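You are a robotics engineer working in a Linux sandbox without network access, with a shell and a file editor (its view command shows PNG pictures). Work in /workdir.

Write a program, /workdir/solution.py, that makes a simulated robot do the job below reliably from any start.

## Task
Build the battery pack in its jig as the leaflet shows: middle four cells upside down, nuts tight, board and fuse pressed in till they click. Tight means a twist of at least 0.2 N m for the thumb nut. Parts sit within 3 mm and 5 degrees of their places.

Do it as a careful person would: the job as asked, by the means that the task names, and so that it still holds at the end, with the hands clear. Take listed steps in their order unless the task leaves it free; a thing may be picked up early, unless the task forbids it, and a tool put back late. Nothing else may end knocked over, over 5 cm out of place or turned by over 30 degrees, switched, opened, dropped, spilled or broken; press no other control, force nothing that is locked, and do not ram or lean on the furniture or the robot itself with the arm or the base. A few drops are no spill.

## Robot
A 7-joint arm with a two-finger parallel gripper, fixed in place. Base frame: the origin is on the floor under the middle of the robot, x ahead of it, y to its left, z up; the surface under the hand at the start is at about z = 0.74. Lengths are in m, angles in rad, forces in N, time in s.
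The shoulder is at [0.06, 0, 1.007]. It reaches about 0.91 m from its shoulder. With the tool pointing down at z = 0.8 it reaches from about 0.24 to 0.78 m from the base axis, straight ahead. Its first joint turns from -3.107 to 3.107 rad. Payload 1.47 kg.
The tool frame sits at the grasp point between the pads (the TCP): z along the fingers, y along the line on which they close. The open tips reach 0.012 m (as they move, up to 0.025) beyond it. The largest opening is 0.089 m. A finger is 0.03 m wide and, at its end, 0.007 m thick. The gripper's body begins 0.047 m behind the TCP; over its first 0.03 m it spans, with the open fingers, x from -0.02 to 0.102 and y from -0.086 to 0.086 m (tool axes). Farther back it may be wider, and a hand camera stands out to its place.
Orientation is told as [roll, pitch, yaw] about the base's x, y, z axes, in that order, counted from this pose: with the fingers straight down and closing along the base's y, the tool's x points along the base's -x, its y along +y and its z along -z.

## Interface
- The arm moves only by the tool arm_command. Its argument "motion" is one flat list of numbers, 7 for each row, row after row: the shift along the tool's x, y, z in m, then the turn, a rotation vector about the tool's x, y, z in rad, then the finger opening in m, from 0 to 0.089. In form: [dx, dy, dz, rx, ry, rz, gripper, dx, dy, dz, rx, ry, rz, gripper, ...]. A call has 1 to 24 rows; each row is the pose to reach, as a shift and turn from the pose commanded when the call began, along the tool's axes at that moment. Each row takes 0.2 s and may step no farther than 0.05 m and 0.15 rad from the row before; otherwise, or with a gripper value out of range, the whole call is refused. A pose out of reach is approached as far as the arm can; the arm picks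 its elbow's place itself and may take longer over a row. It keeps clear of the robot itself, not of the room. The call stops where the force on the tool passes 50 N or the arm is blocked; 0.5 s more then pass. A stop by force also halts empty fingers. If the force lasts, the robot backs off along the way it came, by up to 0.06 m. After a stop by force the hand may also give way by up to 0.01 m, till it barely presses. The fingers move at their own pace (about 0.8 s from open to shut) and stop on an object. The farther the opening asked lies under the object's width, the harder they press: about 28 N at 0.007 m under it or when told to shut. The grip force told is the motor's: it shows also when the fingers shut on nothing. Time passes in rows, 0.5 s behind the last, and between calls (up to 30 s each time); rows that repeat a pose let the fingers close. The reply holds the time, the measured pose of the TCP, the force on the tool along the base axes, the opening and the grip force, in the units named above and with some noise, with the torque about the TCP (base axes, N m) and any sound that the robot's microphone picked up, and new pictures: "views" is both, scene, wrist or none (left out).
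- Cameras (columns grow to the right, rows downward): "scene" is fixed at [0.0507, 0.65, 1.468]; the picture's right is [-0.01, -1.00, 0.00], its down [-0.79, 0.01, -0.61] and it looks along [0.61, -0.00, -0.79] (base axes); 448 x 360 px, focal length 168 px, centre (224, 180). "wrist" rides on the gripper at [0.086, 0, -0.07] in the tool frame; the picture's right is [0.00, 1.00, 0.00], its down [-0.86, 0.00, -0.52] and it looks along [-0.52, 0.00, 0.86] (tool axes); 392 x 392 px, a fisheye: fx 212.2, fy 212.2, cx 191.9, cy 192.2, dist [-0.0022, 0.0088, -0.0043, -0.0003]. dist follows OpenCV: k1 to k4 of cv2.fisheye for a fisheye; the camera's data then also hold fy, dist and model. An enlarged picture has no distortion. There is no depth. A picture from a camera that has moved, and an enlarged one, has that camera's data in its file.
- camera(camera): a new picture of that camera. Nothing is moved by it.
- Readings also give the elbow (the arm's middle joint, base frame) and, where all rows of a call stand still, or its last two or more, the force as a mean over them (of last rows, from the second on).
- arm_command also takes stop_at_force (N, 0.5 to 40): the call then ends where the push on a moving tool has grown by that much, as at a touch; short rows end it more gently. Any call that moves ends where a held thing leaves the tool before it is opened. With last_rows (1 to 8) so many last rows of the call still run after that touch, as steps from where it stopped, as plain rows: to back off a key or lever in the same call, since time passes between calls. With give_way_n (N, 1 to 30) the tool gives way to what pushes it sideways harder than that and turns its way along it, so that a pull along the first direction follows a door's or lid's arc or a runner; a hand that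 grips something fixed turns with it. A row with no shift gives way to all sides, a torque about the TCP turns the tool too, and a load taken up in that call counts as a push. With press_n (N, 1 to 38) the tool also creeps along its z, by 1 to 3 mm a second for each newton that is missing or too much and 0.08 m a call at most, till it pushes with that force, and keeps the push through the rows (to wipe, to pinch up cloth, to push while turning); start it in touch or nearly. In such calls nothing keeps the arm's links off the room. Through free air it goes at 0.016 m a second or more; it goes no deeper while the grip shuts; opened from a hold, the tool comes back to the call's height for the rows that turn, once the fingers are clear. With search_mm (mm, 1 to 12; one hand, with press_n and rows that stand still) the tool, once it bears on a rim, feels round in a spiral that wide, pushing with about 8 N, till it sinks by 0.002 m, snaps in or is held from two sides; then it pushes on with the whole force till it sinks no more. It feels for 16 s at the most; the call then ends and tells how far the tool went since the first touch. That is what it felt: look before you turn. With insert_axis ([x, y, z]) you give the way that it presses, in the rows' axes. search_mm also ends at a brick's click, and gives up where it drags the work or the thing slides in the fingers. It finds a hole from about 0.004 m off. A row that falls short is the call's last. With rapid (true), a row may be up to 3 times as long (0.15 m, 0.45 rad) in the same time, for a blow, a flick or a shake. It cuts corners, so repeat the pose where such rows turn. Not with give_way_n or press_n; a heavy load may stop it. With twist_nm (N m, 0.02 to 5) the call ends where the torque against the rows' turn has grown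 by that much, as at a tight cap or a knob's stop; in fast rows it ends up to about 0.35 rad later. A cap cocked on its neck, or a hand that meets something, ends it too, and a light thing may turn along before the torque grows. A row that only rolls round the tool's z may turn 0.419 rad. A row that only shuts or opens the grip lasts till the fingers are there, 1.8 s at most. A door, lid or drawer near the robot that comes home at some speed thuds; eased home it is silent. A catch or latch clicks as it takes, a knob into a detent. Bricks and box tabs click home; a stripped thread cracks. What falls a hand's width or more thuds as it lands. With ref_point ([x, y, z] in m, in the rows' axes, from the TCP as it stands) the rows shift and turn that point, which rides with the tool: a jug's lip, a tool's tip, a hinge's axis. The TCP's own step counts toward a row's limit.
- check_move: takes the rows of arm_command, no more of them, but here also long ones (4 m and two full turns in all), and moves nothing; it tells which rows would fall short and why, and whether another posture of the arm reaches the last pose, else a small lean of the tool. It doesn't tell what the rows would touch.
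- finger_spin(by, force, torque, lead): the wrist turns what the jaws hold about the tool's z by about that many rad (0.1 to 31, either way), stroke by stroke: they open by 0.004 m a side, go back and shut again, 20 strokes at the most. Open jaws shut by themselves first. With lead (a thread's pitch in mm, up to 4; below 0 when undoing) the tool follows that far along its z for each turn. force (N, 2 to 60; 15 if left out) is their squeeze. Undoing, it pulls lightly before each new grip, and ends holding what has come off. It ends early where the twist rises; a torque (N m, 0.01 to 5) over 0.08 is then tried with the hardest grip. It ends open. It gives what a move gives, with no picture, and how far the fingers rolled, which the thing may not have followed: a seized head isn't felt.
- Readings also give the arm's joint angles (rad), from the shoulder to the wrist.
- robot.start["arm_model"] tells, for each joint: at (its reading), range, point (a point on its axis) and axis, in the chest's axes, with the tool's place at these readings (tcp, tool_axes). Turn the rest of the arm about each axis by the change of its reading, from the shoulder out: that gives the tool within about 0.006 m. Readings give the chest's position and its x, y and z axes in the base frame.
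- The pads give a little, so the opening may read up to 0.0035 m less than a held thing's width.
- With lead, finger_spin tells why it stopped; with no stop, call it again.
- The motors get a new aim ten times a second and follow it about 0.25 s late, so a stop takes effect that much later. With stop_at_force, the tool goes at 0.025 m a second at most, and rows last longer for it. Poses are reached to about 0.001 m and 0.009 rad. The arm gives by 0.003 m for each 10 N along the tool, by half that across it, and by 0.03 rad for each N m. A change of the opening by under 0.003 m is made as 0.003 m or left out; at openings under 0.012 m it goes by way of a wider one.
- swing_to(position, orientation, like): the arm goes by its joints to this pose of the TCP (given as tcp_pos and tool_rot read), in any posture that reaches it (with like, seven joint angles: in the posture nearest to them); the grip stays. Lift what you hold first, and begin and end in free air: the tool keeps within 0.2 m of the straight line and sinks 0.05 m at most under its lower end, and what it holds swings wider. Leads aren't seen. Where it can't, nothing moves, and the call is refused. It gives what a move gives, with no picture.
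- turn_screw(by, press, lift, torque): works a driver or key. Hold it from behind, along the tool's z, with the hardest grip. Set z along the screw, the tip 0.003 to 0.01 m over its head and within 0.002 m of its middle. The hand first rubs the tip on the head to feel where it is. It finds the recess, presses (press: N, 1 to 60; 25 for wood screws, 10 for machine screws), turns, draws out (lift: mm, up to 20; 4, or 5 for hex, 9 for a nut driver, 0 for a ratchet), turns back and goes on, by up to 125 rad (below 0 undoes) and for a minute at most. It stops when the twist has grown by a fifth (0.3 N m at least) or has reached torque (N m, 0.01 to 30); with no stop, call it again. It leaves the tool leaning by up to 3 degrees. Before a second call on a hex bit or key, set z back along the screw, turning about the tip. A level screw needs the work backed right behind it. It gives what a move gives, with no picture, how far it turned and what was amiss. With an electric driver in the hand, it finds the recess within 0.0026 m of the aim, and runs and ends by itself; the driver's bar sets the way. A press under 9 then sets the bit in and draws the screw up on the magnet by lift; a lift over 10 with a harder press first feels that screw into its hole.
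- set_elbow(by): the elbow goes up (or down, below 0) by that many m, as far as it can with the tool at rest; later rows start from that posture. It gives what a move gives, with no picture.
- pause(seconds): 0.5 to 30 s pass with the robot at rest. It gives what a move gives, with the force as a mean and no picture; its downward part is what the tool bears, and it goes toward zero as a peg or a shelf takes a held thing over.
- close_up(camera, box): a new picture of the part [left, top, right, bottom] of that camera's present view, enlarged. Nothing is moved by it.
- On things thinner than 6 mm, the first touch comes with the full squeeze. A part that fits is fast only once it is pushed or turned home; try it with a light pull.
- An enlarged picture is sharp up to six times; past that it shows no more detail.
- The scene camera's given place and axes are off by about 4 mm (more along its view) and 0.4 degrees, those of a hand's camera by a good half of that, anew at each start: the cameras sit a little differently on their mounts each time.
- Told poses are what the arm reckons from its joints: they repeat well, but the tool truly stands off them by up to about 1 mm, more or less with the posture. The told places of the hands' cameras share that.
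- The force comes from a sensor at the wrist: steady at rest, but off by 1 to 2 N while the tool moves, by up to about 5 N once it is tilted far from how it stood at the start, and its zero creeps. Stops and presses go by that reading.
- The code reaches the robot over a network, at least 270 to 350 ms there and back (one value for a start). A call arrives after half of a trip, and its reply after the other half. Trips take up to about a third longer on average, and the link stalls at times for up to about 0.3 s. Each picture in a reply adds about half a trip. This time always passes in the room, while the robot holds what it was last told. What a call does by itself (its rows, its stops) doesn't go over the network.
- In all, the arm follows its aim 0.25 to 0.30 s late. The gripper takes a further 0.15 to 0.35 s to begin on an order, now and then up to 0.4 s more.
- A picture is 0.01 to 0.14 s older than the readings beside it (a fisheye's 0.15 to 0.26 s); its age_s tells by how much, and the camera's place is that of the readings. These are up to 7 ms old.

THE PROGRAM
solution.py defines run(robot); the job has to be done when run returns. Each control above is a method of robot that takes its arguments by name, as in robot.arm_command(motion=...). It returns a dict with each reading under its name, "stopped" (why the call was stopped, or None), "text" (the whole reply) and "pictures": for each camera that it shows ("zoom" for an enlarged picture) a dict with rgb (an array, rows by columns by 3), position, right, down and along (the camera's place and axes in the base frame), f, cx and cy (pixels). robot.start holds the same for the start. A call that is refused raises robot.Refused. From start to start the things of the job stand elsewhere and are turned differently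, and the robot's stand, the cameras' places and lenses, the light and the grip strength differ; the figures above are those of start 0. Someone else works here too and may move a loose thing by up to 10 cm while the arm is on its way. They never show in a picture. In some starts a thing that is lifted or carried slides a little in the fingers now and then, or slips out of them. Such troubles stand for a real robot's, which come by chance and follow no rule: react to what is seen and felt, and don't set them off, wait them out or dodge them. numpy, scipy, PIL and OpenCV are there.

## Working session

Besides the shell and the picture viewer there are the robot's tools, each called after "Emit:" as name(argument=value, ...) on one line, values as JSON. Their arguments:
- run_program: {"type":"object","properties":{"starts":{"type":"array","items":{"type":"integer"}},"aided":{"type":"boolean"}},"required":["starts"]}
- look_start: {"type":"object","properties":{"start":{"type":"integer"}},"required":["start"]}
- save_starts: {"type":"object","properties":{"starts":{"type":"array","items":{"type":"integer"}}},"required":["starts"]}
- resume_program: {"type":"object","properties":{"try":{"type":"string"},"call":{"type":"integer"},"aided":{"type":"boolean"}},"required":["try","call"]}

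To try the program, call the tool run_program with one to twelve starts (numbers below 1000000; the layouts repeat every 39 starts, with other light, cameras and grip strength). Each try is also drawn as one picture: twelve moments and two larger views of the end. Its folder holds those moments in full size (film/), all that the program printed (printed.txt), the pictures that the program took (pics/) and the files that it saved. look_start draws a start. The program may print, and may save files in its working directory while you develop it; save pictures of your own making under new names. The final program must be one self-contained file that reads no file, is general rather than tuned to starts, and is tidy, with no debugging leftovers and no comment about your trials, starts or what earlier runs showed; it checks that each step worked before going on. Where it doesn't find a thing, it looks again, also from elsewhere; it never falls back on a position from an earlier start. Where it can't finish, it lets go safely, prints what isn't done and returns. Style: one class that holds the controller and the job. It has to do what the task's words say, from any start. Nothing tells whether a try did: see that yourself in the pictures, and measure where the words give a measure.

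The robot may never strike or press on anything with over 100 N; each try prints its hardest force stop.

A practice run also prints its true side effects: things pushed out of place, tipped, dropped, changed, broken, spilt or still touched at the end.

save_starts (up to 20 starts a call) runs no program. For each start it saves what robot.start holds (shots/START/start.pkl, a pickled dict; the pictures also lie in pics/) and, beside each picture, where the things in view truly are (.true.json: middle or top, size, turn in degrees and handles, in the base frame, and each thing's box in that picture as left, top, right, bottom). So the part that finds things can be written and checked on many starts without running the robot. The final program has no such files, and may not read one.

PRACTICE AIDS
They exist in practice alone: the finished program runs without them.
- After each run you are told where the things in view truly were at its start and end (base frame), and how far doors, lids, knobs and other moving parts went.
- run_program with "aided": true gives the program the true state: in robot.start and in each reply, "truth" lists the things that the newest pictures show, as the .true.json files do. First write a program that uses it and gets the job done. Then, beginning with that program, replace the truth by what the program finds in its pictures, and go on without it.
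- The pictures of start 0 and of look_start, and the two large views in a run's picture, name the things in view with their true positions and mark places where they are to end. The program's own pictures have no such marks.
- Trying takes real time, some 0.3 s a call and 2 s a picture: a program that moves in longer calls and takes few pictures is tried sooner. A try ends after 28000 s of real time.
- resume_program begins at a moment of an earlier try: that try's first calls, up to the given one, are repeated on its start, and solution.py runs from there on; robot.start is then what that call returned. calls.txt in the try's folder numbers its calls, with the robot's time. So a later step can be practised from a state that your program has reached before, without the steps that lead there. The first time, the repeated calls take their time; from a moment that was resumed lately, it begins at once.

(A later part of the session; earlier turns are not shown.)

```bash
cd /workdir; cat src/3_vision.py
```

```text
# ---------------------------------------------------------------- pictures

MAT_COLOUR = np.array([76, 130, 102]) / 255
PLAN_REACH = 0.42


def camera_pose(picture):
    T = np.eye(4)
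    T[:3, :3] = Rotation.from_matrix(np.c_[picture["right"], picture["down"], picture["along"]]).as_matrix()
    T[:3, 3] = picture["position"]
    return T


def make_view(picture, camera):
    return SimpleNamespace(image=picture["rgb"].astype(np.float32) / 255, camera=camera, blockers=[],
                           f=np.array([picture["f"], picture.get("fy", picture["f"])]),
                           centre=np.array([picture["cx"], picture["cy"]]) - 0.5,
                           dist=picture["dist"] if picture.get("model") == "fisheye" else None)


def bent(dist, angle):
    return np.polyval([*dist[::-1], 1], angle ** 2)


def project(view, points):
    p = (points - view.camera[:3, 3]) @ view.camera[:3, :3]
    if view.dist is None:
        return view.centre + view.f * p[..., :2] / np.maximum(p[..., 2:], 1e-6)
    radius = norm(p[..., :2], axis=-1, keepdims=True) + 1e-12
    angle = np.arctan2(radius, p[..., 2:])
    return view.centre + view.f * p[..., :2] / radius * angle * bent(view.dist, np.minimum(angle, 1.3))


def rays(view, pixels):
    """Unit rays through these pixels, in the camera's axes."""
    xy = (pixels - view.centre) / view.f
    radius = norm(xy, axis=-1, keepdims=True) + 1e-12
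    angle = np.arctan(radius) if view.dist is None else radius / bent(view.dist, radius / bent(view.dist, radius))
    return np.concatenate([xy / radius * np.sin(angle), np.cos(angle)], -1)


def in_picture(view, points):
    pixels = project(view, points)
    inside = (pixels > 4).all(-1) & (pixels < np.array(view.image.shape[1::-1]) - 5).all(-1)
    return inside if view.dist is None else inside & (norm(pixels - view.centre, axis=-1) < 1.0 * view.f[0])


def in_sight(view, points, owner=None):
    """Which points are in the picture and hidden by nothing that is known, but for their owner."""
    seen = in_picture(view, points)
    for thing, T, solids in view.blockers:
        if thing is not owner or thing is None:
            back = inv(T)
            eye, local = apply(back, view.camera[:3, 3]), apply(back, points)
            for solid in solids:
                seen &= ~hides(solid, eye, local)
    return seen


def steep(view, points, slope):
    """Which points lie no farther aside of the camera than this many times their depth under it."""
    way = points - view.camera[:3, 3]
    return norm(way[:, :2], axis=1) < -way[:, 2] * slope


def colours_of(image):
    """The colour class of each pixel, with the green mat as the standard for cast and exposure."""
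    r, g, b = np.moveaxis(image, -1, 0)
    green = (g > 1.3 * r) & (g > 1.08 * b) & (g > 0.2)
    if green.sum() > 2000:
        image = image * (MAT_COLOUR / np.median(image[green], 0)).astype(np.float32)
    hue, strength, value = np.moveaxis(cv2.cvtColor(image, cv2.COLOR_RGB2HSV), -1, 0)
    classes = np.array([RED, ORANGE, YELLOW, OTHER, MAT, TEAL, BLUE, OTHER, RED], np.uint16)
    colours = classes[np.digitize(hue, [11, 36, 70, 115, 170, 203, 250, 330])]
    colours[strength < 0.23] = GREY
    colours[(value < 0.2) | ((value < 0.38) & (strength < 0.3))] = DARK
    return colours


def shows(view, points, colours):
    """The share of these points that show one of these colours."""
    pixels = project(view, points)[None].astype(np.float32)
    return (cv2.remap(colours_of(view.image), pixels, None, cv2.INTER_NEAREST) & colours > 0).mean()


def plan_of(view, hidden):
    """The picture's colours laid out on the table's plane, a mm to a pixel; 0 where nothing shows."""
    steps = np.arange(-PLAN_REACH, PLAN_REACH, MM)
    x, y = np.meshgrid(steps + view.camera[0, 3], steps + view.camera[1, 3], indexing="ij")
    pixels = project(view, np.stack([x, y, np.full_like(x, TABLE)], -1)).astype(np.float32)
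    shown = cv2.remap((~hidden).astype(np.uint8), pixels, None, cv2.INTER_NEAREST) > 0
    image = cv2.remap(cv2.GaussianBlur(view.image, (0, 0), 0.5), pixels, None, cv2.INTER_LINEAR)
    colours = colours_of(image * shown[..., None]) * shown
    colours[[0, -1]] = colours[:, [0, -1]] = 0
    return colours


def on_plan(view, places, heights):
    """The plan's colours for points at these places (x + iy) and heights."""
    eye, last = view.camera[:3, 3], len(view.plan) - 1
    scale = (eye[2] - TABLE) / np.maximum(eye[2] - heights, 0.01) / MM
    at = (places - eye[0] - 1j * eye[1]) * scale + (PLAN_REACH / MM + 0.5) * (1 + 1j)
    return view.plan[np.clip(at.real, 0, last).astype(int), np.clip(at.imag, 0, last).astype(int)]


def match(view, points, colours, spots, yaws):
    """The share of these marks that show their colours, for each spot and yaw."""
    places = (points[:, 0] + 1j * points[:, 1]) * np.exp(1j * yaws)[:, None] + spots @ [[1], [1j]]
    shown = on_plan(view, places, points[:, 2])
    return ((shown & colours) > 0).sum(1) / np.maximum((shown > 0).sum(1), 0.75 * len(points))


def candidates(view, part, height, least):
    """Poses, best first, at which the marks of a part resting at this height agree with the view."""
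    rest, symmetry = raised(part.rest, height), part.symmetry if upright(part.rest) else 1
    marks = [(apply(rest, points), colours) for points, colours in part.marks]
    (anchor, *_), colour = marks[0]
    size = max(norm(points[:, :2], axis=1).max() for points, _ in marks)
    stride = int(np.clip(size / 0.012, 2, 6))
    area = (view.plan & colour > 0).astype(np.uint8)
    if size > 0.03:
        area -= cv2.erode(area, np.ones((19, 19), np.uint8))
    eye = view.camera[:3, 3]
    seeds = np.argwhere(area[::stride, ::stride]) * stride * MM - PLAN_REACH
    seeds = seeds * (eye[2] - anchor[2]) / (eye[2] - TABLE) + eye[:2]
    count = int(np.clip(size / 0.0012, 24, 120)) // symmetry if symmetry else 1
    yaws = np.repeat(turns(count) / max(symmetry, 1), len(seeds))
    arm = (anchor[0] + 1j * anchor[1]) * np.exp(1j * yaws)
    spots, score = np.tile(seeds, (count, 1)) - np.c_[arm.real, arm.imag], np.ones(len(yaws))
    for group in marks:
        score = score * match(view, *group, spots, yaws)
        spots, yaws, score = spots[score > least], yaws[score > least], score[score > least]
    found = []
    while len(score) and len(found) < 20:
        best = score.argmax()
        near = norm(spots - spots[best], axis=1) < max(0.5 * size, 0.012)
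        turn = wrap((yaws - yaws[best]) * symmetry) / max(symmetry, 1)
        alike = near & (score > 0.85 * score[best]) & (np.abs(turn) < 0.4)
        found.append((score[best], pose(*spots[alike].mean(0), 0, yaws[best] + turn[alike].mean()) @ rest))
        spots, yaws, score = spots[~near], yaws[~near], score[~near]
    return found


def trace(view, thing, T, reach):
    """Seeks a thing's edges in a view, within reach (m) of where the pose T puts them.

    Gives the edge points that are in sight, for each the normal (camera axes) of the plane of sight
    through the edge that was found, and whether one was found.
    """
    eye = view.camera[:3, 3]
    rows = np.vstack(thing.part.edges(apply(inv(T), eye) / MM))
    rows = rows[in_sight(view, apply(T, rows[:, :3]), thing)]
    if not len(rows):
        return rows[:, :3], rows[:, :3], np.zeros(0, bool)
    points = apply(T, rows[:, :3])
    pixels = project(view, points)
    along = project(view, points + 1e-4 * rows[:, 3:6] @ T[:3, :3].T) - pixels
    along /= norm(along, axis=1, keepdims=True) + 1e-12
    across = along[:, ::-1] * [1, -1]
    outward = project(view, points + 1e-4 * rows[:, 6:9] @ T[:3, :3].T) - pixels
    across *= np.where((outward * across).sum(1, keepdims=True) < 0, -1, 1)
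    reach = max(1.5, reach * view.f[0] / norm(points - eye, axis=1).mean())
    offsets = np.arange(-reach - 1.5, reach + 1.6, 0.5)
    at = pixels[:, None] + offsets[:, None] * across[:, None]
    profile = sum(cv2.remap(view.image, (at + k * along[:, None]).astype(np.float32), None, cv2.INTER_CUBIC)
                  for k in (-1, 0, 1)) / 3
    step, offsets = profile[:, :-4] - profile[:, 4:], offsets[3:-3]
    step = np.where(rows[:, 9:].any(1)[:, None], (step * rows[:, None, 9:]).sum(2), norm(step, axis=2) / 1.7)
    before, here, after = step[:, :-2], step[:, 1:-1], step[:, 2:]
    peaks = here * (here >= before) * (here > after)
    best = np.arange(len(rows)), (peaks * np.exp(-0.5 * (offsets / reach) ** 2)).argmax(1)
    bend = np.minimum(before[best] - 2 * here[best] + after[best], -1e-6)
    hit = pixels + (offsets[best[1]] + np.clip((before[best] - after[best]) / bend, -1, 1) / 4)[:, None] * across
    normals = np.cross(rays(view, hit - along), rays(view, hit + along))
    return rows[:, :3], normals / (norm(normals, axis=1, keepdims=True) + 1e-12), peaks[best] > 0.035


def misses(view, T, points, normals):
    """By how many pixels points miss their planes of sight, and how a twist of the base frame about
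    its origin changes that."""
    points, normals = apply(T, points), normals @ view.camera[:3, :3].T
    way = points - view.camera[:3, 3]
    scale = view.f[0] / norm(way, axis=1)
    return (way * normals).sum(1) * scale, points, normals * scale[:, None]


def slopes(frame, points, normals):
    """The change of the misses with a twist of the points in this frame."""
    return np.c_[normals @ frame[:3, :3], np.cross(points - frame[:3, 3], normals) @ frame[:3, :3]]


def weights(view, miss, found, points, reach):
    width = np.maximum(0.6, 0.35 * reach * view.f[0] / norm(points - view.camera[:3, 3], axis=1))
    return found / (1 + (miss / width) ** 2) ** 2 / width ** 2


def fit(views, thing, T, slack, reach=0.004, frame=None):
    """Fits a thing's edges to views, from the pose T on. Gives the pose and the share of edges met.

    slack tells how far it may shift and turn on each axis of the frame (else: level, at the thing).
    """
    frame = pose(*T[:3, 3]) if frame is None else frame
    stiffness, change = 1 / np.maximum(slack, 1e-7) ** 2, np.zeros(6)
    start = inv(frame) @ T
    for reach in np.geomspace(reach, 0.0005, 4):
        traces = [trace(view, thing, T, reach) for view in views]
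        for _ in range(4):
            normal, pull, met = np.diag(stiffness), -stiffness * change, []
            for view, (local, normals, found) in zip(views, traces):
                miss, points, normals = misses(view, T, local, normals)
                J = slopes(frame @ pose(*change[:3]), points, normals)
                w = weights(view, miss, found, points, reach) * min(1, 12 / max(len(miss), 1))
                normal, pull = normal + J.T @ (J * w[:, None]), pull - J.T @ (w * miss)
                met += list(found & (np.abs(miss) < 0.6 + view.f[0] / 1000))
            change = change + np.linalg.solve(normal, pull)
            T = frame @ twist(change) @ start
    return T, sum(met) / max(len(met), 15)


def best_fit(view, thing, guesses, slack, reach):
    return max((fit([view], thing, guess, slack, reach) for guess in guesses), key=lambda result: result[1])


def patch_planes(view, colours, near):
    """Outward normals of planes of sight that touch the patch of these colours next to a point."""
    mask = cv2.morphologyEx((colours_of(view.image) & colours > 0).astype(np.uint8), cv2.MORPH_OPEN, np.ones((5, 5)))
    _, labels, stats, middles = cv2.connectedComponentsWithStats(mask)
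    merit = stats[1:, cv2.CC_STAT_AREA] / (norm(middles[1:] - project(view, near), axis=1) + 40) ** 2
    if not len(merit):
        return np.zeros((0, 3))
    pixels, outs = np.argwhere(labels == merit.argmax() + 1)[:, ::-1], circle(1 / MM, 0, 24)[:, :2]
    rim, along = pixels[(pixels @ outs.T).argmax(0)], outs[:, ::-1] * [1, -1]
    normals = np.cross(rays(view, rim - along), rays(view, rim + along))
    return normals / norm(normals, axis=1, keepdims=True) @ view.camera[:3, :3].T


def fit_block(views, half, colours, near):
    """The pose of a block, with these half sizes, that fills its patches in the views, and its miss (m)."""
    normals = [patch_planes(view, colours, near) for view in views]
    if min(map(len, normals)) == 0:
        return pose(*near), np.inf
    offsets = np.concatenate([n @ view.camera[:3, 3] for n, view in zip(normals, views)])
    normals, attitudes = np.vstack(normals), Rotation.random(20000, random_state=0).as_matrix()
    offsets = offsets - np.abs(normals @ attitudes) @ half
    middles = offsets @ np.linalg.pinv(normals).T
    miss = np.abs(middles @ normals.T - offsets).mean(1)
    T = pose(*middles[miss.argmin()])
    T[:3, :3] = attitudes[miss.argmin()]
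    return T, miss.min()


def fit_mount(views, jig):
    """Fits the jig's pose and the error of the camera's mount to views from several sides.

    Each view also gets a small error of its own, as the arm doesn't stand quite where it reckons.
    """
    told, T, error = [view.camera for view in views], jig.pose, np.zeros((len(views) + 1, 6))
    slack = np.r_[[0.01] * 3, 1e-7, 1e-7, 0.05, [0.002] * 3, [0.004] * 3,
                  np.tile([0.0002] * 3 + [0.0003] * 3, len(views))]
    guesses = [pose(*shift) @ T for shift in grid((-7, 0, 7), (-7, 0, 7), [0])]
    apparent = [best_fit(view, jig, guesses, [0.005, 0.005, 0.005, 0.005, 0.005, 0.05], 0.005)[0] for view in views]
    traces = [trace(view, jig, seen, 0.001) for view, seen in zip(views, apparent)]
    for reach in (0.02, 0.002, 0.001, 0.0006, 0.0005):
        for _ in range(4):
            normal, pull, met = np.diag(1 / slack ** 2), -np.r_[np.zeros(6), error.ravel()] / slack ** 2, []
            for k, (view, (local, normals, found)) in enumerate(zip(views, traces)):
                miss, points, normals = misses(view, T, local, normals)
                J = np.zeros((len(miss), len(slack)))
                J[:, :6] = slopes(T, points, normals)
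                J[:, 6:12] = J[:, 12 + 6 * k:18 + 6 * k] = -slopes(view.camera, points, normals)
                w = weights(view, miss, found, points, reach)
                normal, pull = normal + J.T @ (J * w[:, None]), pull - J.T @ (w * miss)
                met += list(found & (np.abs(miss) < 1))
            change = np.linalg.solve(normal, pull)
            T, error = T @ twist(change[:6]), error + change[6:].reshape(-1, 6)
            for view, camera, own in zip(views, told, error[1:]):
                view.camera = camera @ twist(error[0] + own)
        traces = [trace(view, jig, T, min(reach, 0.001)) for view in views]
    print('mount', (error[0] * 1000).round(2), 'own', np.abs(error[1:] * 1000).max(0).round(2))  #DBG
    return T, twist(error[0]), np.mean(met)
```

```bash
cd /workdir; cat src/1_geom.py; cat src/9_dev.py; cat mk.py build.sh lg.sh; cat dev/h5.py
```

```text
"""Builds the battery pack in its jig, in the order of the leaflet.

The parts are found by colour in the wrist camera's pictures and then measured by fitting their
edges. Poses are 4 x 4 matrices in the base frame. A part's frame has z up as the part sits in the
pack, x towards the pack's red end and its origin in the middle of its foot.
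"""
from contextlib import suppress
from functools import lru_cache
from itertools import product
from types import SimpleNamespace

import cv2
import numpy as np
from numpy.linalg import inv, norm
from scipy.spatial.transform import Rotation

MM = 0.001
TABLE = 0.74
OPEN = 0.089
FINGERS_DOWN = np.diag([-1.0, 1.0, -1.0])
STRAIGHT_ELBOW = 0.4
MAST = np.array([-0.11, 0.19])


# ---------------------------------------------------------------- geometry

def twist(v):
    """The pose that shifts by v[:3] and turns by the rotation vector v[3:]."""
    T = np.eye(4)
    T[:3, :3] = cv2.Rodrigues(np.array(v[3:], float))[0]
    T[:3, 3] = v[:3]
    return T


def untwist(T):
    return np.r_[T[:3, 3], Rotation.from_matrix(T[:3, :3]).as_rotvec()]


def pose(x=0.0, y=0.0, z=0.0, yaw=0.0):
    return twist([x, y, z, 0, 0, yaw])


def pitch(degrees):
    return twist([0, 0, 0, 0, np.radians(degrees), 0])


def raised(T, by):
    return pose(z=by) @ T


def apply(T, points):
    return np.asarray(points) @ T[:3, :3].T + T[:3, 3]


def wrap(angle):
    return (angle + np.pi) % (2 * np.pi) - np.pi


def yaw_of(T):
    """The way that a frame's x points, told by its y, which stays level when it is tilted."""
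    return np.arctan2(-T[0, 1], T[1, 1])


def upright(T):
    return abs(T[2, 2]) > 0.9


def angle_between(A, B):
    return np.arccos(np.clip(((A[:3, :3] * B[:3, :3]).sum() - 1) / 2, -1, 1))


def apart(A, B):
    return norm(A[:2, 3] - B[:2, 3])


def tool_pose(x, y, z, heading, tilt=0.0):
    """Fingers down and the camera towards heading; a tilt (degrees) lifts the camera's side."""
    return pose(x, y, z, heading + np.pi) @ pitch(180 + tilt)


def heading_of(tool):
    return wrap(yaw_of(tool) + np.pi)


def turns(count):
    return np.arange(count) * 2 * np.pi / count


def grid(xs, ys, zs):
    return np.array(list(product(xs, ys, zs)), float) * MM


def box(x0, x1, y0, y1, z0, z1, rounding=0.0):
    """A solid, given in mm: its middle, half sizes and the radius of its upright edges, in m."""
    low, high = np.array([x0, y0, z0]) * MM, np.array([x1, y1, z1]) * MM
    return (low + high) / 2, (high - low) / 2, rounding * MM


def distance_to(solid, points):
    middle, half, rounding = solid
    q = np.abs(points - middle) - half
    x, y, z = q[:, 0] + rounding, q[:, 1] + rounding, q[:, 2]
    side = np.hypot(np.maximum(x, 0), np.maximum(y, 0)) + np.minimum(np.maximum(x, y), 0) - rounding
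    return np.hypot(np.maximum(side, 0), np.maximum(z, 0)) + np.minimum(np.maximum(side, z), 0)


def hides(solid, eye, points):
    """Which of the points the solid hides from the eye."""
    middle, half, rounding = solid
    half = half - np.array([rounding, rounding, 0]) * 0.15
    way = points - eye + 1e-12
    a, b = (middle - half - eye) / way, (middle + half - eye) / way
    enter, leave = np.minimum(a, b).max(-1), np.maximum(a, b).min(-1)
    return (enter < leave) & (enter > 0) & (enter < 1 - MM / norm(way, axis=-1))


def skin(solid, spacing):
    """Points spread over a solid's faces."""
    middle, half, _ = solid
    axes = [np.linspace(-h, h, int(np.ceil(2 * h / spacing)) + 1) for h in half]
    points = np.stack(np.meshgrid(*axes), -1).reshape(-1, 3)
    return points[(np.abs(points) > half - 1e-9).any(1)] + middle


# ---------------------------------------------------------------- the hand

def tip_of(gap):
    """How far the fingertips, which swing on links, reach beyond the TCP at this opening."""
    return np.sqrt(0.055 ** 2 - (gap / 2 - 0.009) ** 2) - 0.030


def hand_solids(gap):
    """The fingers (first four), their links and the gripper's body, in the tool frame."""
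    h, t = gap / 2 / MM, tip_of(gap) / MM
    solids = []
    for width, thick, z0, z1 in ((15, 7, t - 18, t), (16, 11, t - 40, t - 18),
                                 (18, 24, t - 58, t - 40), (20, 42, -77, t - 58)):
        solids += [box(-width, width, h, h + thick, z0, z1), box(-width, width, -h - thick, -h, z0, z1)]
    return solids + [box(-22, 22, -50, 50, -77, -42), box(-38, 38, -55, 55, -170, -52)]


@lru_cache(maxsize=None)
def hand_skin(gap):
    """Points on the fingers, and points on the rest of the hand, its camera and the wrist."""
    solids = hand_solids(gap)
    rest = [skin(s, 0.011) for s in solids[4:-1]]
    rest += [skin(s, 0.016) for s in (solids[-1], box(55, 104, -28, 28, -120, -55))]
    rest += [skin(box(-45, 45, -45, 45, -210, -170), 0.03), skin(box(-62, 62, -70, 70, -300, -210), 0.04)]
    return np.vstack([skin(s, 0.004) for s in solids[:4]]), np.vstack(rest)


def top_grasps(width, height, alongs=(0,), headings=(0, np.pi), leans=((0, 0),), frame=np.eye(4), deep=10):
    """Grasps from above, with the fingers' lowest point at this height in a frame of the part (mm).

    A grasp is the tool's pose in the part's frame and the width between the pads. A lean is a tilt
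    and a roll, in degrees. The pads' lowest mm, by deep, are centred on the place along the frame's x.
    """
    grasps, tip = [], tip_of(width * MM) / MM
    for (tilt, roll), along, heading in product(leans, alongs, headings):
        tool = tool_pose(0, 0, 0, heading, tilt) @ twist([0, 0, 0, np.radians(roll), 0, 0])
        pad = apply(tool, grid(range(-15, 16), [0], tip - np.arange(20)))
        middle = pad[pad[:, 2] < pad[:, 2].min() + deep * MM].mean(0)
        lowest = apply(tool, grid((-15, 15), (-width / 2, width / 2), [tip]))[:, 2].min()
        shift = np.array([along, 0, height]) * MM - [*middle[:2], lowest]
        grasps.append(SimpleNamespace(tool=frame @ pose(*shift) @ tool, width=width * MM))
    return grasps


def slant_grasp(width, tilt, height, depth, frame=np.eye(4)):
    """A grasp by one corner of the fingers, which allows a quarter turn between lying and standing.

    With the part LYING, the tool has this tilt, and the corner is its lowest point: at this height
    on the part's z axis and by depth below it (mm).
    """
    tool = tool_pose(0, 0, 0, np.pi if tilt > 0 else 0, tilt)
    corner = apply(tool, [-np.sign(tilt) * 0.015, 0, tip_of(width * MM)])
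    shift = np.array([height, 0, -depth]) * MM - corner
    return SimpleNamespace(tool=frame @ inv(LYING) @ pose(*shift) @ tool, width=width * MM)


def fingertips_at(point, heading, tilt=0):
    """The tool's pose at which the shut fingers' lowest edge is at this point."""
    tool = tool_pose(0, 0, 0, heading, tilt)
    return pose(*point - apply(tool, [-np.sign(tilt) * 0.015, 0, tip_of(0)])) @ tool


LYING = pitch(90)


# ---------------------------------------------------------------- the arm

def arm_of(start):
    """The arm's joints and its tool, in the base frame, at the readings of the arm's model."""
    model, chest, tool = start["arm_model"], pose(*start["chest position"]), np.eye(4)
    chest[:3, :3] = Rotation.from_matrix(np.transpose(start["chest axes"])).as_matrix()
    tool[:3, :3], tool[:3, 3] = Rotation.from_matrix(np.transpose(model["tool_axes"])).as_matrix(), model["tcp"]
    return SimpleNamespace(at=np.array(model["at"]), range=np.array(model["range"]), tool=chest @ tool,
                           points=apply(chest, model["point"]), axes=model["axis"] @ chest[:3, :3].T)


def forward(arm, joints):
    """The tool's pose at these joint angles, and a point and the direction of each joint's axis."""
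    T, points, axes = np.eye(4), [], []
    for point, axis, angle in zip(arm.points, arm.axes, joints - arm.at):
        points.append(apply(T, point))
        axes.append(T[:3, :3] @ axis)
        step = twist([0, 0, 0, *axis * angle])
        step[:3, 3] = point - step[:3, :3] @ point
        T = T @ step
    return T @ arm.tool, np.array(points), np.array(axes)


def posture(arm, tool):
    """Joint angles for a pose: elbow up, well within their ranges and clear of the robot's mast; else None."""
    wrist = apply(tool, [0, 0, -0.25]) - arm.points[1]
    if norm(wrist) > 0.74 or norm(wrist[:2]) < 0.2:
        return None
    azimuth = np.arctan2(wrist[1], wrist[0])
    joints = np.array([azimuth, 0.1, 0, 1.9, 0, 1.1, wrap(azimuth - heading_of(tool))])
    for round_ in range(40):
        reached, points, axes = forward(arm, joints)
        error = np.r_[tool[:3, 3] - reached[:3, 3], 0.3 * untwist(tool @ inv(reached))[3:]]
        J = np.r_[np.cross(axes, reached[:3, 3] - points).T, 0.3 * axes.T]
        solve = J.T @ inv(J @ J.T + 1e-4 * np.eye(6))
        ease = -joints * [0, 0, 0.5, 0, 0.1, 0, 0] * (round_ < 25)
        step = solve @ (error - J @ ease) + ease
        joints += step * min(1, 0.4 / (np.abs(step).max() + 1e-9))
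        joints[6] = wrap(joints[6])
        if np.abs(step).max() < 0.003:
            break
    within = (joints > arm.range[:, 0] + 0.15).all() and (joints < arm.range[:, 1] - 0.15).all()
    links = np.vstack([np.linspace(points[3], points[5], 8), np.linspace(points[6], tool[:3, 3], 5)])
    clear = norm(links[:, :2] - MAST, axis=1).min() > 0.11
    return joints if norm(error) < MM and within and clear and joints[3] > STRAIGHT_ELBOW + 0.25 else None


# ================================================================ DEV HARNESS
import pickle, base64, zlib, time, traceback
np.set_printoptions(suppress=True, linewidth=200, precision=4)
RESUME = None
LAST = None
HOOK = None
SKIP = ()
PARTS = {p.name: p for p in SOUGHT}


import builtins
DBG = []
def print(*a, **k):
    s = ' '.join(map(str, a))
    if not DBG: DBG.append(open('dbg.txt', 'w'))
    DBG[0].write(s + '\n'); DBG[0].flush()
    if not s.startswith((' ', '== step', 'mount')): builtins.print(f'[{NOW[0].n if NOW else 0}]', s[:200])
NOW = []


class Proxy:
    def __init__(s, robot, n=0):
        s.r, s.n, s.t, s.truth = robot, n, 0, None
        s.start, s.Refused = robot.start, robot.Refused; NOW.append(s)
        s.log = open('log.txt', 'w'); s.tf = open('truth.pkl', 'wb')

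    def __getattr__(s, name):
        def f(**kw):
            try:
                r = getattr(s.r, name)(**kw)
            except s.Refused as e:
                print('  REFUSED', s.n, name, str(e)[:200]); raise
            s.n += 1
            s.t = r.get('t', s.t)
            if r.get('truth') and r.get('pictures'): s.truth = r['truth']; pickle.dump((s.n, s.truth), s.tf); s.tf.flush()
            o = {k: v for k, v in kw.items() if k != 'motion'}
            if 'motion' in kw: o['rows'] = len(kw['motion']) // 7; o['last'] = np.round(kw['motion'][-7:], 4).tolist()
            if name == 'swing_to': o = {k: np.round(v, 3).tolist() for k, v in o.items()}
            keys = {k: v for k, v in r.items() if k not in ('text', 'pictures', 'truth', 'elbow', 'chest position', 'chest axes', 'ft_torque') and not k.startswith('joints allow') and v is not None}
            s.log.write(f'{s.n} {name} {o} -> {keys}\n'); s.log.flush()
            extra = {k: (v[:75] if k == 'stopped' else v) for k, v in keys.items() if not k.startswith('stopped in') and k not in ('t', 'tcp_pos', 'tool_rot', 'contact_force', 'finger_gap', 'gripper_force', 'joint angles', 'mean force', 'stops so far')}
            if extra and 'tcp_pos' in r and not (len(extra) == 1 and 'changed by as much' in str(r.get('stopped'))): print(f'  [{s.n}] {name}', r['tcp_pos'], 'F', r['contact_force'], 'gap', r['finger_gap'], str(extra)[:330])
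            return r
        return f


def debug(self, tag, view, thing, T, share, frame=None):
    P = self.robot
    d = untwist(inv(frame if frame is not None else pose(*thing.pose[:3, 3])) @ T @ inv(thing.pose) @ (frame if frame is not None else pose(*thing.pose[:3, 3])))
    msg = f'  [{P.n}] {tag} {thing.part.name} share {share:.2f} change {(d[:3] * 1000).round(1)} {np.degrees(d[3:]).round(1)}'
    mid = apply(T, thing.part.corners.mean(0))
    msg += f' at {mid.round(4)}'
    truth = P.truth['things'] if isinstance(P.truth, dict) else P.truth
    if truth:
        best = min(truth, key=lambda t: norm(np.array(t.get('centre', [9, 9, 9])) - mid))
        e = mid - best.get('centre', [9, 9, 9])
        if norm(e) < 0.03: msg += f" | vs {best['name'][:12]} {(e * 1000).round(1)} tilt {best.get('tilt')}"
    FULL.write(msg + '\n'); FULL.flush()
    if share < 0.6 or tag == 'jig' or (tag == 'sits' and thing.part.symmetry) or np.abs(d[:3]).max() > (0.002 if tag != 'measure' else 0.006): print(msg)
    im = cv2.resize((view.image[..., ::-1] * 255).astype(np.uint8), None, fx=2, fy=2, interpolation=cv2.INTER_CUBIC)
    local, normals, found = trace(view, thing, T, 0.0005)
    if len(local):
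        miss = misses(view, T, local, normals)[0]
        for (u, v), ok in zip(project(view, apply(T, local)), found & (np.abs(miss) < 0.6 + view.f[0] / 1000)):
            cv2.circle(im, (int(u * 2 + 1), int(v * 2 + 1)), 1, (255, 0, 255) if ok else (0, 255, 255), -1)
    cv2.imwrite(f'd{P.n:04d}_{tag}_{len(glob_(P.n, tag))}.jpg', im)
    pickle.dump(dict(camera=view.camera, part=thing.part.name, T=T, before=thing.pose, tool=self.tool, gap=self.gap, n=P.n, tag=tag,
                     things=[(t.part.name, t.pose, t is thing) for t in self.things]), FITS); FITS.flush()


def glob_(n, tag):
    import glob
    return glob.glob(f'd{n:04d}_{tag}_*.jpg')


def trace_(self, tag, thing):
    self.robot.log.write(f'# {tag} {thing.part.name} {thing.score:.2f} {thing.pose[:3, 3].round(3)} {np.degrees(yaw_of(thing.pose)):.0f}\n')


PackBuilder.debug, PackBuilder.trace_ = debug, trace_


def save(b, k):
    st = {a: v for a, v in vars(b).items() if a not in ('robot', 'things', 'jig', 'held')}
    st['things'] = [dict(vars(t), part=t.part.name) for t in b.things]
    st['jig'] = next((i for i, t in enumerate(b.things) if t is b.jig), None)
    st['held'] = next((i for i, t in enumerate(b.things) if t is b.held), None)
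    st['lens'] = dict(b.lens, rgb=np.zeros_like(b.lens['rgb']))
    open(f'state{k:02d}.bin', 'wb').write(zlib.compress(pickle.dumps((k, b.robot.n, st))))


def run(robot):
    global FITS, FULL
    FULL = open('fits.txt', 'w')
    FITS = open('fits.pkl', 'wb')
    first = 0
    if RESUME:
        first, n, st = pickle.loads(zlib.decompress(base64.b64decode(RESUME)))
        b = PackBuilder.__new__(PackBuilder)
        vars(b).update(st)
        b.robot = Proxy(robot, n)
        b.things = [SimpleNamespace(**{'doubts': 0, **t, 'part': PARTS[t['part']]}) for t in st['things']]
        b.jig, b.held = (None if st[a] is None else b.things[st[a]] for a in ('jig', 'held'))
        vars(b).setdefault('avoided', []); vars(b).setdefault('clicked', False); vars(b).setdefault('force', np.zeros(3))
    else:
        b = PackBuilder(Proxy(robot))
    if HOOK:
        return HOOK(b)
    steps = b.steps()
    for k in range(first, len(steps) if LAST is None else LAST + 1):
        if k in SKIP: continue
        save(b, k)
        print(f'== step {k} {steps[k][0]} call {b.robot.n} t {b.robot.t} cpu {time.process_time():.0f}')
        if b.build(steps[k:k + 1]):
            break
    else:
        save(b, k + 1)
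    with suppress(RuntimeError): b.rise()
    print(f'== end call {b.robot.n} t {b.robot.t} cpu {time.process_time():.0f}')
    for t in b.things:
        if not t.in_pack: print('   map', t.part.name, round(t.score, 2), t.pose[:3, 3].round(3), round(np.degrees(yaw_of(t.pose)))) if LAST == 0 and (t.part is not CELL or t.pose[2, 3] < 0.742) else 0
    print('   cells', len(b.loose(CELL)))
#!/usr/bin/env python3
"mk.py [--from RUN STEP] [--last K] [--hook FILE] : dev build"
import sys,glob,base64,pickle,zlib,subprocess
sys.path.insert(0,'/workdir/dev')
from show import rundir
a=sys.argv[1:]
lib=''.join(open(f).read() for f in sorted(glob.glob('/workdir/src/[1-6]_*.py')))
open('/workdir/dev/lib.py','w').write(lib)
s=lib+open('/workdir/src/9_dev.py').read()
if '--from' in a:
    i=a.index('--from'); run=rundir(a[i+1])
    raw=open('%s/state%02d.bin'%(run,int(a[i+2])),'rb').read()
    print('resume',run.split('/')[-1],'call',pickle.loads(zlib.decompress(raw))[1])
    s=s.replace('RESUME = None','RESUME = %r'%base64.b64encode(raw))
if '--last' in a: s=s.replace('LAST = None','LAST = %d'%int(a[a.index('--last')+1]))
if '--skip' in a: s=s.replace('SKIP = ()','SKIP = '+a[a.index('--skip')+1])
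if '--tries' in a: s=s.replace('ATTEMPTS = 5','ATTEMPTS = '+a[a.index('--tries')+1])
if '--once' in a: s=s.replace('ATTEMPTS = 5','ATTEMPTS = 1')
if '--hook' in a: s+='\n'+open(a[a.index('--hook')+1]).read()+'\nHOOK = hook\n'
open('/workdir/solution.py','w').write(s); compile(s,'solution.py','exec'); print('ok',len(s.splitlines()))
#!/bin/bash
# ./build.sh [final|lib]
cd /workdir
case "$1" in
 final) cat src/[1-6]_*.py | grep -v '#DBG' > solution.py ;;
 lib) cat src/[1-6]_*.py > dev/lib.py ;;
 *) cat src/[1-6]_*.py src/9_dev.py > solution.py; cat src/[1-6]_*.py > dev/lib.py ;;
esac
python3 -m py_compile solution.py && wc -l solution.py
#!/bin/bash
# lg.sh RUN FROM TO : compact log
python3 - "$@" <<'P'
import sys,re,ast; sys.path.insert(0,'/workdir/dev')
from show import rundir
import numpy as np
a,b=int(sys.argv[2]),int(sys.argv[3]); on=False
for l in open(rundir(sys.argv[1])+'/log.txt'):
    if l[0]=='#':
        if on and 'cell' not in l: print(l.rstrip())
        continue
    n,name,rest=l.split(' ',2); on=a<=int(n)<=b
    if not on: continue
    o,r=rest.split(' -> '); r=ast.literal_eval(r.strip()); o=ast.literal_eval(o)
    if 'tcp_pos' not in r: print(n,name); continue
    op=o.pop('last',[None])[-1]
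    for k in ('position','orientation','like','insert_axis'): o.pop(k,None)
    print(n,name[:5],''.join(f'{k[:7]}={v} ' for k,v in o.items()),'op',op,r['tcp_pos'],np.degrees(r['tool_rot']).round().astype(int).tolist(),'F',r['contact_force'],'gap',r['finger_gap'],(r.get('stopped') or '')[:60].replace('stopped in row','STOP').replace('the force on the tool ',''),r.get('heard',''))
P
def hook(b):
    b.get_ready(); save(b, 1)
    board = b.find(BOARD)[0]
    b.fetch(board, BOARD.grasps)
    all_places = b.places_for
    def places(part, then):
        for T in all_places(part, then):
            s = T @ pose(0.016, 0, 0.0083)
            if abs(wrap(yaw_of(T) - yaw_of(b.jig.pose))) < 0.6 and any(b.reaches(E @ FUSE.grasps[0].tool) and b.has_room(raised(E @ FUSE.grasps[0].tool, 0.002), 0.019, 0.02) and (E @ FUSE.grasps[0].tool)[:3, 0] @ T[:3, 0] > 0 for E in b.equals(FUSE, s)): yield T
    b.places_for = places
    b.set_down(BOARD); del b.places_for
    b.rise(); b.inspect(board)
    seat = board.pose @ pose(0.016, 0, 0.0083)
    R = board.pose[:3, :3]
    for _ in range(3):
        try:
            f = b.find(FUSE)[0]; b.fetch(f, FUSE.grasps)
            target = max(b.equals(FUSE, seat), key=lambda E: (E @ b.grasp.tool)[:3, 0] @ R[:, 0])
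            for _ in range(2):
                b.travel(raised(target @ b.grasp.tool, 0.0145)); b.check_hold()
            break
        except RuntimeError as e: print(e); b.recover()
    zoom = lambda: (b.close_up(apply(seat, grid((-6, 6), (-12, 12), (4, 22)))), b.robot.n)[1]
    goal0 = target @ b.grasp.tool
    rel = lambda: ((b.tool - goal0)[:3, 3] @ R * 1000).round(1).tolist()
    frc = lambda: ((b.force - b.idle) @ R).round(1).tolist()
    def probe(x, y, top=7):
        goal = pose(*R @ [x * MM, y * MM, 0]) @ goal0
        b.settle(raised(goal, 0.010), 0.0003); a = rel()
        b.feel(raised(b.aim, -0.008), 2, 0.0015); t = rel()
        b.push(top); p = rel(); F = frc()
        n = zoom() if abs(x) + abs(y) < 1.7 else 0
        b.move(raised(b.aim, 0.006))
        print('  P', x, y, 'from', a[:2], 'touch', t, 'push', p, F, b.clicked, n)
        return p[2]
    b.clicked = False
    xs = np.arange(-1.6, 1.7, 0.8); zs = [probe(x, 0) for x in xs]; bx = xs[int(np.argmin(zs))]
    ys = np.arange(-2.4, 2.5, 0.8); zy = [probe(bx, y) for y in ys]; by = ys[int(np.argmin(zy))]
    xs = bx + np.arange(-1.6, 1.7, 0.8); zs = [probe(x, by) for x in xs]; bx = xs[int(np.argmin(zs))]
    b.move(raised(goal0, 0.0145)); b.check_hold()
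    b.settle(raised(pose(*R @ [bx * MM, by * MM, 0]) @ goal0, 0.010), 0.0003); b.feel(raised(b.aim, -0.008), 2, 0.0015)
    for force in (5, 8, 11, 13):
        b.push(force); print('  F', rel(), frc(), b.clicked)
    b.push(0); print('  F', rel(), frc(), b.clicked, zoom())
    print('  sits', b.leave(target), b.robot.n, ((f.pose - target)[:3, 3] @ R * 1000).round(1))
    tools = [fingertips_at(apply(target, [0, 0, 0.019]), yaw_of(seat) + turn) for turn in turns(2)]
    goal0 = next(t for t in tools if b.reaches(t))
    b.grip(0); b.travel(raised(goal0, 0.015)); b.feel(raised(goal0, -0.005), 2, 0.002)
    for force in range(5, 42, 4):
        b.push(force); print('  T', rel(), frc(), b.clicked)
        if b.clicked: break
    b.push(0); b.move(raised(b.aim, 0.03)); b.grip(0.05); b.move(raised(b.aim, 0.03))
    print('sits', b.sits(f, target), b.robot.n, ((f.pose - target)[:3, 3] @ R * 1000).round(1))
```

```bash
cd /workdir; ls; cat dev/show.py | head -40; cat ov.py; cat dev/fz.py; cat dev/off.py; ls -d tries/* 2>/dev/null | tail -30; grep -l search_mm */*/log.txt 2>/dev/null | head
```

```text
__pycache__
build.sh
dev
lg.sh
mk.py
mont.py
ov.py
pics
runs
shots
solution.py
src
start0
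import sys,pickle,cv2,numpy as np
def grid(ims,out,cols,scale=1.0,labels=None):
    ims=[cv2.resize(np.ascontiguousarray(i[...,::-1]) if i.ndim==3 else cv2.cvtColor(i,cv2.COLOR_GRAY2BGR),None,fx=scale,fy=scale,interpolation=cv2.INTER_CUBIC if scale>1 else cv2.INTER_AREA) for i in ims]
    H=max(i.shape[0] for i in ims);W=max(i.shape[1] for i in ims)
    M=np.zeros(((len(ims)+cols-1)//cols*H,cols*W,3),np.uint8)
    for k,i in enumerate(ims):
        if labels: cv2.putText(i,str(labels[k]),(3,14),0,0.5,(255,0,255),1)
        M[k//cols*H:k//cols*H+i.shape[0],k%cols*W:k%cols*W+i.shape[1]]=i
    cv2.imwrite(out,M)
if __name__=='__main__':
    L=pickle.load(open(sys.argv[1]+'/log.pkl','rb'))
    sel=sys.argv[4:]
    idx=[i for i,e in enumerate(L) if e['tag'] in sel or str(i) in sel or sel==['all']]
    grid([L[i]['pic']['rgb'] for i in idx],'/workdir/pics/a.png',int(sys.argv[2]),float(sys.argv[3]),[f"{i} {L[i]['tag']}" for i in idx])
import json,glob
def load(f):
    d=json.load(open(f[:-4]+'.json')); d={k:(np.array(v) if isinstance(v,list) else v) for k,v in d.items()}
    d['rgb']=cv2.imread(f)[...,::-1].copy(); return d
def loadrun(run): return [load(f) for f in sorted(glob.glob(run+'/pics/*.png'))]

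def pic_of(run):
    "call number -> picture file"
    fs=sorted([f for f in glob.glob(run+'/pics/*.png') if 'scene' not in f],key=lambda f:int(f.split('/')[-1].split('_')[0]))
    ns=[int(l.split()[0]) for l in open(run+'/log.txt') if l[0]!='#' and l.split()[1] in('camera','close_up') and "'scene'" not in l]
    d=dict(zip(ns[::-1],fs[::-1])); d.setdefault(0,fs[0]); return d


def rundir(n):
    "8 or '8.1' -> run folder"
    a=str(n).split('.')
    return sorted(glob.glob('/workdir/runs/%03d_start%s'%(int(a[0]),a[1] if len(a)>1 else '*')))[0]
#!/usr/bin/env python3
"ov.py RUN cols scale n... : overlays (dNNNN) or pictures (pNNN) by call number"
import sys,glob,cv2; sys.path.insert(0,'/workdir/dev')
from show import grid
from show import pic_of,rundir
run=rundir(sys.argv[1]); fs=[]
for a in sys.argv[4:]:
    if a[0]=='p': fs+=[pic_of(run)[int(a[1:])]]
    elif a.isdigit(): fs+=sorted(glob.glob('%s/d%04d_*.jpg'%(run,int(a))))
    else: fs+=sorted(glob.glob('%s/d*_%s_*.jpg'%(run,a)))
ims=[cv2.resize(cv2.imread(f),(784,784),interpolation=cv2.INTER_CUBIC)[...,::-1] for f in fs]
grid(ims,'/workdir/pics/a.png',int(sys.argv[2]),float(sys.argv[3]),[f.split('/')[-1][:-4] for f in fs])
import sys,re,ast; sys.path.insert(0,'/workdir/dev')
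from show import rundir
import numpy as np
for run in sys.argv[1:]:
    d=rundir(run); m=re.search(r'step 21 fuse call (\d+)',open(d+'/dbg.txt').read()); n0=int(m.group(1)) if m else 0; out=[]
    on=False
    for l in open(d+'/log.txt'):
        if l[0]=='#': continue
        n,name,rest=l.split(' ',2)
        if int(n)<n0 or name!='arm_command': continue
        o,r=rest.split(' -> '); r=ast.literal_eval(r.strip()); o=ast.literal_eval(o)
        if o.get('stop_at_force') in (4,5): on=True; out.append(f'\n  [{n}] xy {r["tcp_pos"][:2]} grip {r["gripper_force"]}:')
        elif o['rows']>1: on=False
        if on: out.append(f'{r["tcp_pos"][2]*1000-860:.1f}/{r["contact_force"][2]:.0f}'+('*' if r.get('heard') else '')+(f'g{r["finger_gap"]*1000:.1f}' if 0.01<r['finger_gap']<0.0189 else ''))
    print(run,' '.join(out))
import sys,pickle,time,glob,re; sys.path.insert(0,'/workdir/dev')
import lib
from lib import *
from show import grid as mont, load, pic_of
np.set_printoptions(suppress=True,linewidth=200,precision=3)
from show import rundir
class Fake:
    Refused=KeyError
    def __init__(s,start): s.start=start
def builder(run):
    st=int(run.split('start')[-1])
    start=pickle.load(open('/workdir/shots/%d/start.pkl'%st,'rb'))
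    b=PackBuilder(Fake(start)); b.debug=lambda *a,**k:None; b.trace_=lambda tag,t:print('   ',tag,t.part.name,round(t.score,2),t.pose[:3,3].round(3))
    return b
def planimg(plan):
    cols={0:(0,0,0),MAT:(60,130,90),GREY:(200,200,200),DARK:(50,50,50),RED:(255,0,0),ORANGE:(255,140,0),YELLOW:(255,255,0),BLUE:(0,0,255),TEAL:(0,220,220),OTHER:(255,0,255)}
    im=np.zeros(plan.shape+(3,),np.uint8)
    for k,c in cols.items(): im[plan==k]=c
    return im[::-1,::-1].copy()

import zlib
PARTS={p.name:p for p in SOUGHT}
def state(run,k):
    run=rundir(run)
    b=builder(run); first,n,st=pickle.loads(zlib.decompress(open('%s/state%02d.bin'%(run,k),'rb').read()))
    vars(b).update(st)
    b.things=[SimpleNamespace(**{'doubts':0,**t,'part':PARTS[t['part']]}) for t in st['things']]
    b.jig,b.held=(None if st[a] is None else b.things[st[a]] for a in ('jig','held'))
    return b
def mapimg(b,s=800):
    im=np.zeros((900,900,3),np.uint8)+40
    px=lambda p:(int(700-p[1]*s),int(780-p[0]*s))
    for p in np.argwhere(b.mat)*MAP_STEP-MAP_REACH: cv2.circle(im,px(p),2,(50,110,80),-1)
    for t in b.things:
        cv2.polylines(im,[cv2.convexHull(np.array([px(p) for p in apply(t.pose,t.part.corners)]))],True,(255,255,255))
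        if t.part is not CELL: cv2.putText(im,t.part.name[:6],px(t.pose[:3,3]),0,0.4,(255,255,0))
    for r in (0.33,0.62): cv2.circle(im,px((0.06,0)),int(r*s),(120,120,255))
    return im,px

def fits(run):
    f=open(rundir(run)+'/fits.pkl','rb'); out=[]
    while True:
        try: out.append(pickle.load(f))
        except EOFError: return out
def fitview(run,e):
    "view and thing of a recorded fit"
    pic=load(pic_of(rundir(run))[e['n']]); view=make_view(pic,e['camera'])
    things=[SimpleNamespace(part=PARTS[p],pose=T,own=o) for p,T,o in e['things']]
    view.blockers=[(None,e['tool'],hand_solids(e['gap']))]+[(t,t.pose,t.part.solids) for t in things]
    return view,next(t for t in things if t.own)
runs/007_start0/log.txt
runs/011_start0/log.txt
runs/013_start0/log.txt
runs/019_start2/log.txt
runs/019_start9/log.txt
```

```bash
cd /workdir; ls runs | tail -20; cat runs/019_start2/dbg.txt | tail -30 | cut -c1-330; cat runs/020_start2/dbg.txt | grep -E '^  [PFT] |sits' | cut -c1-200; ls runs/020_start2 | head -30
```

```text
016_start5
016_start7
017_start0
018_start1
018_start10
018_start12
018_start13
018_start2
018_start3
018_start6
018_start7
018_start8
018_start9
019_start0
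019_start12
019_start2
019_start9
020_start12
020_start2
020_start9
mount [-2.14  1.69  0.78  1.1  -2.54  0.25] own [0.14 0.14 0.12 0.08 0.12 0.08]
  [16] jig jig share 0.73 change [-3.7  0.2  0.6] [-0. -0.  0.] at [0.3613 0.4174 0.7911]
socket picture 50
socket picture 54
  [71] hold fuse share 0.81 change [-2.   0.2  0.3] [ 0.  -1.1 -0.1] at [0.341  0.1961 0.8023]
  P -3.0 0 from [-2.9, -0.0] touch [-3.1, 0.1, 11.4] push [-2.4, -0.7, 11.5] [-1.3, 0.9, 4.3] False 101
  P -2.25 0 from [-2.2, 0.4] touch [-2.2, 0.3, 11.6] push [-1.3, -0.9, 11.3] [-1.5, 1.9, 5.4] False 110
  P -1.5 0 from [-1.7, -0.4] touch [-1.4, -0.4, 11.5] push [-1.3, -0.5, 11.4] [-0.8, 0.7, 5.3] False 122
  P -0.75 0 from [-0.6, 0.2] touch [-0.7, 0.5, 11.5] push [-0.0, -0.3, 11.5] [-2.0, 1.9, 4.7] False 131
  P 0.0 0 from [0.1, 0.3] touch [0.7, -0.4, 11.6] push [0.9, -0.5, 11.5] [-1.2, 0.9, 4.1] False 137
  P 0.75 0 from [0.9, 0.1] touch [0.8, -0.5, 11.9] push [0.8, -0.6, 11.8] [-0.4, -0.3, 4.1] False 142
  P 1.5 0 from [1.4, -0.1] touch [1.1, -0.1, 11.6] push [2.3, -0.8, 11.3] [-1.8, 0.4, 4.7] False 151
  P 2.25 0 from [2.3, -0.2] touch [2.2, -0.3, 11.5] push [3.4, -1.6, 11.2] [-1.2, 0.9, 4.4] False 159
  P 3.0 0 from [3.2, -0.0] touch [3.2, 0.1, 11.4] push [3.2, -0.1, 11.3] [-0.7, 2.2, 5.6] False 167
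  P 2.25 -3.0 from [2.1, -3.0] touch [2.2, -3.1, 11.5] push [2.5, -3.0, 11.5] [-0.9, 0.9, 3.8] False 175
  P 2.25 -2.0 from [2.3, -2.3] touch [2.2, -2.5, 11.8] push [2.6, -2.1, 11.7] [-1.0, 0.5, 4.4] False 182
  P 2.25 -1.0 from [2.0, -1.0] touch [1.8, -0.9, 11.6] push [2.0, -1.3, 11.5] [-2.5, 1.4, 3.8] False 189
  P 2.25 0.0 from [1.9, -0.1] touch [1.9, -0.3, 11.5] push [2.1, -0.5, 11.3] [-1.7, 1.4, 4.9] False 199
  P 2.25 1.0 from [2.1, 0.6] touch [2.1, 0.3, 11.7] push [2.3, 0.2, 11.5] [-1.7, 0.9, 4.6] False 209
  P 2.25 2.0 from [2.4, 2.2] touch [1.9, 1.9, 11.5] push [2.1, 2.0, 11.4] [-0.6, 1.2, 3.7] False 218
  P 2.25 3.0 from [2.4, 2.8] touch [2.5, 2.8, 11.4] push [2.6, 2.6, 11.2] [-1.0, 1.1, 4.3] False 226
x [11.5 11.3 11.4 11.5 11.5 11.8 11.3 11.2 11.3] y [11.5 11.7 11.5 11.3 11.5 11.4 11.2]
  [232] arm_command [0.5605, 0.3532, 0.788] F [1.3, 0.9, 6.3] gap 0.0191 {'the tool went since the first touch': [0.0025, -0.003, -0.0001]}
search [ 0.4  0.6 11.3] False
  [240] sits fuse share 0.12 change [ 0.  0. -0.] [-0.  0.  0.] at [0.5609 0.3768 0.7579]
sits False 240
  P -1.6 0 from [-1.2, 0.1] touch [-2.1, 0.4, 8.7] push [-2.0, 0.9, 7.2] [0.9, -0.8, 5.5] False 91
  P -0.8 0 from [-0.6, 0.1] touch [-0.6, 0.6, 8.0] push [-0.9, 0.5, 8.0] [0.7, -1.2, 5.0] False 99
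  P 0.0 0 from [0.2, 0.4] touch [0.2, 0.1, 7.9] push [0.3, 0.4, 7.9] [0.6, -1.2, 4.8] False 110
  P 0.8000000000000003 0 from [0.9, 0.1] touch [1.0, 0.1, 7.9] push [1.0, 0.1, 7.9] [0.4, -1.6, 4.6] False 121
  P 1.6 0 from [1.6, -0.1] touch [1.5, -0.2, 7.6] push [1.6, -0.1, 7.5] [0.4, -1.4, 4.9] False 128
  P -1.6 -2.4 from [-1.8, -2.9] touch [-1.3, -2.5, 7.5] push [-1.2, -2.3, 7.4] [0.0, -2.1, 5.8] False 0
  P -1.6 -1.5999999999999999 from [-1.7, -1.5] touch [-1.3, -1.4, 7.3] push [-1.2, -1.4, 7.3] [-0.1, -1.8, 6.0] False 0
  P -1.6 -0.7999999999999998 from [-1.4, -0.9] touch [-0.9, -0.5, 7.7] push [-1.2, -0.3, 6.9] [-0.1, -0.2, 4.6] False 0
  P -1.6 4.440892098500626e-16 from [-1.3, 0.1] touch [-1.4, 0.4, 7.6] push [-1.2, 0.7, 6.1] [0.5, -0.8, 4.6] False 165
  P -1.6 0.8000000000000003 from [-1.3, 0.8] touch [-0.9, 0.9, 7.1] push [-1.0, 1.1, 6.2] [0.9, -0.8, 5.1] False 0
  P -1.6 1.6 from [-2.1, 1.9] touch [-2.0, 2.0, 7.1] push [-1.8, 1.9, 7.0] [-0.2, -1.8, 5.4] False 0
  P -1.6 2.400000000000001 from [-1.8, 2.4] touch [-1.6, 2.4, 6.7] push [-1.5, 2.5, 6.6] [-0.3, -1.9, 5.0] False 0
  P -3.2 4.440892098500626e-16 from [-3.4, 0.1] touch [-3.0, 0.4, 6.6] push [-3.0, 0.4, 5.7] [0.3, -1.5, 7.2] False 0
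  P -2.4000000000000004 4.440892098500626e-16 from [-2.3, 0.2] touch [-2.2, -0.0, 6.7] push [-2.2, -0.0, 6.6] [0.7, -1.4, 4.6] False 0
  P -1.6 4.440892098500626e-16 from [-1.5, 0.2] touch [-1.5, 0.0, 6.5] push [-1.5, 0.1, 6.4] [0.5, -1.3, 4.9] False 217
  P -0.7999999999999998 4.440892098500626e-16 from [-0.5, -0.1] touch [-0.1, -0.2, 6.2] push [-0.1, -0.2, 6.2] [0.3, -1.3, 5.0] False 225
  P 0.0 4.440892098500626e-16 from [0.1, -0.0] touch [-0.1, -0.1, 5.6] push [0.2, 0.1, 5.5] [1.6, 0.2, 5.1] False 236
  F [0.2, 0.6, 4.0] [-0.3, -0.1, 3.0] False
  F [0.2, 0.7, 3.3] [0.6, -1.3, 6.4] False
  F [0.1, 0.5, 3.2] [0.4, -0.7, 9.0] False
  F [0.2, 0.5, 3.1] [0.8, -1.4, 11.6] False
  F [0.1, 0.0, 3.5] [-0.3, 0.3, 2.3] False 259
  [263] sits fuse share 0.00 change [ 0. -0.  0.] [ 0.  0. -0.] at [0.576  0.3513 0.7578]
  sits False 263 [0. 0. 0.]
  T [-0.2, 0.3, -12.2] [-0.1, -1.6, 3.9] False
  T [-0.2, 0.3, -12.2] [-0.8, -2.2, 7.6] False
  T [-0.1, 0.3, -12.3] [-0.5, -2.1, 10.9] False
  T [-0.1, 0.3, -12.3] [-1.4, -2.6, 14.8] False
  T [-0.1, 0.2, -12.3] [-2.1, -3.5, 18.6] False
  T [-0.1, 0.0, -12.3] [-0.4, -1.9, 22.7] False
  T [-0.1, 0.0, -12.3] [-1.4, -2.2, 27.0] False
  T [-0.2, -0.1, -12.3] [-2.1, -3.0, 31.0] False
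  T [-0.1, -0.2, -12.3] [-1.9, -4.0, 36.1] False
  T [-0.4, -0.3, -12.4] [-1.6, -2.9, 39.2] False
  [309] sits fuse share 0.04 change [ 0. -0.  0.] [ 0.  0. -0.] at [0.576  0.3513 0.7578]
sits False 309 [0. 0. 0.]
calls.txt
d0016_jig_0.jpg
d0030_measure_0.jpg
d0033_measure_0.jpg
d0042_hold_0.jpg
d0050_measure_0.jpg
d0053_measure_0.jpg
d0062_hold_0.jpg
d0071_measure_0.jpg
d0079_hold_0.jpg
d0081_hold_0.jpg
d0240_hold_0.jpg
d0263_sits_0.jpg
d0309_sits_0.jpg
dbg.txt
film
film.png
fits.pkl
fits.txt
log.txt
pics
printed.txt
solution.py
state01.bin
truth.pkl
```

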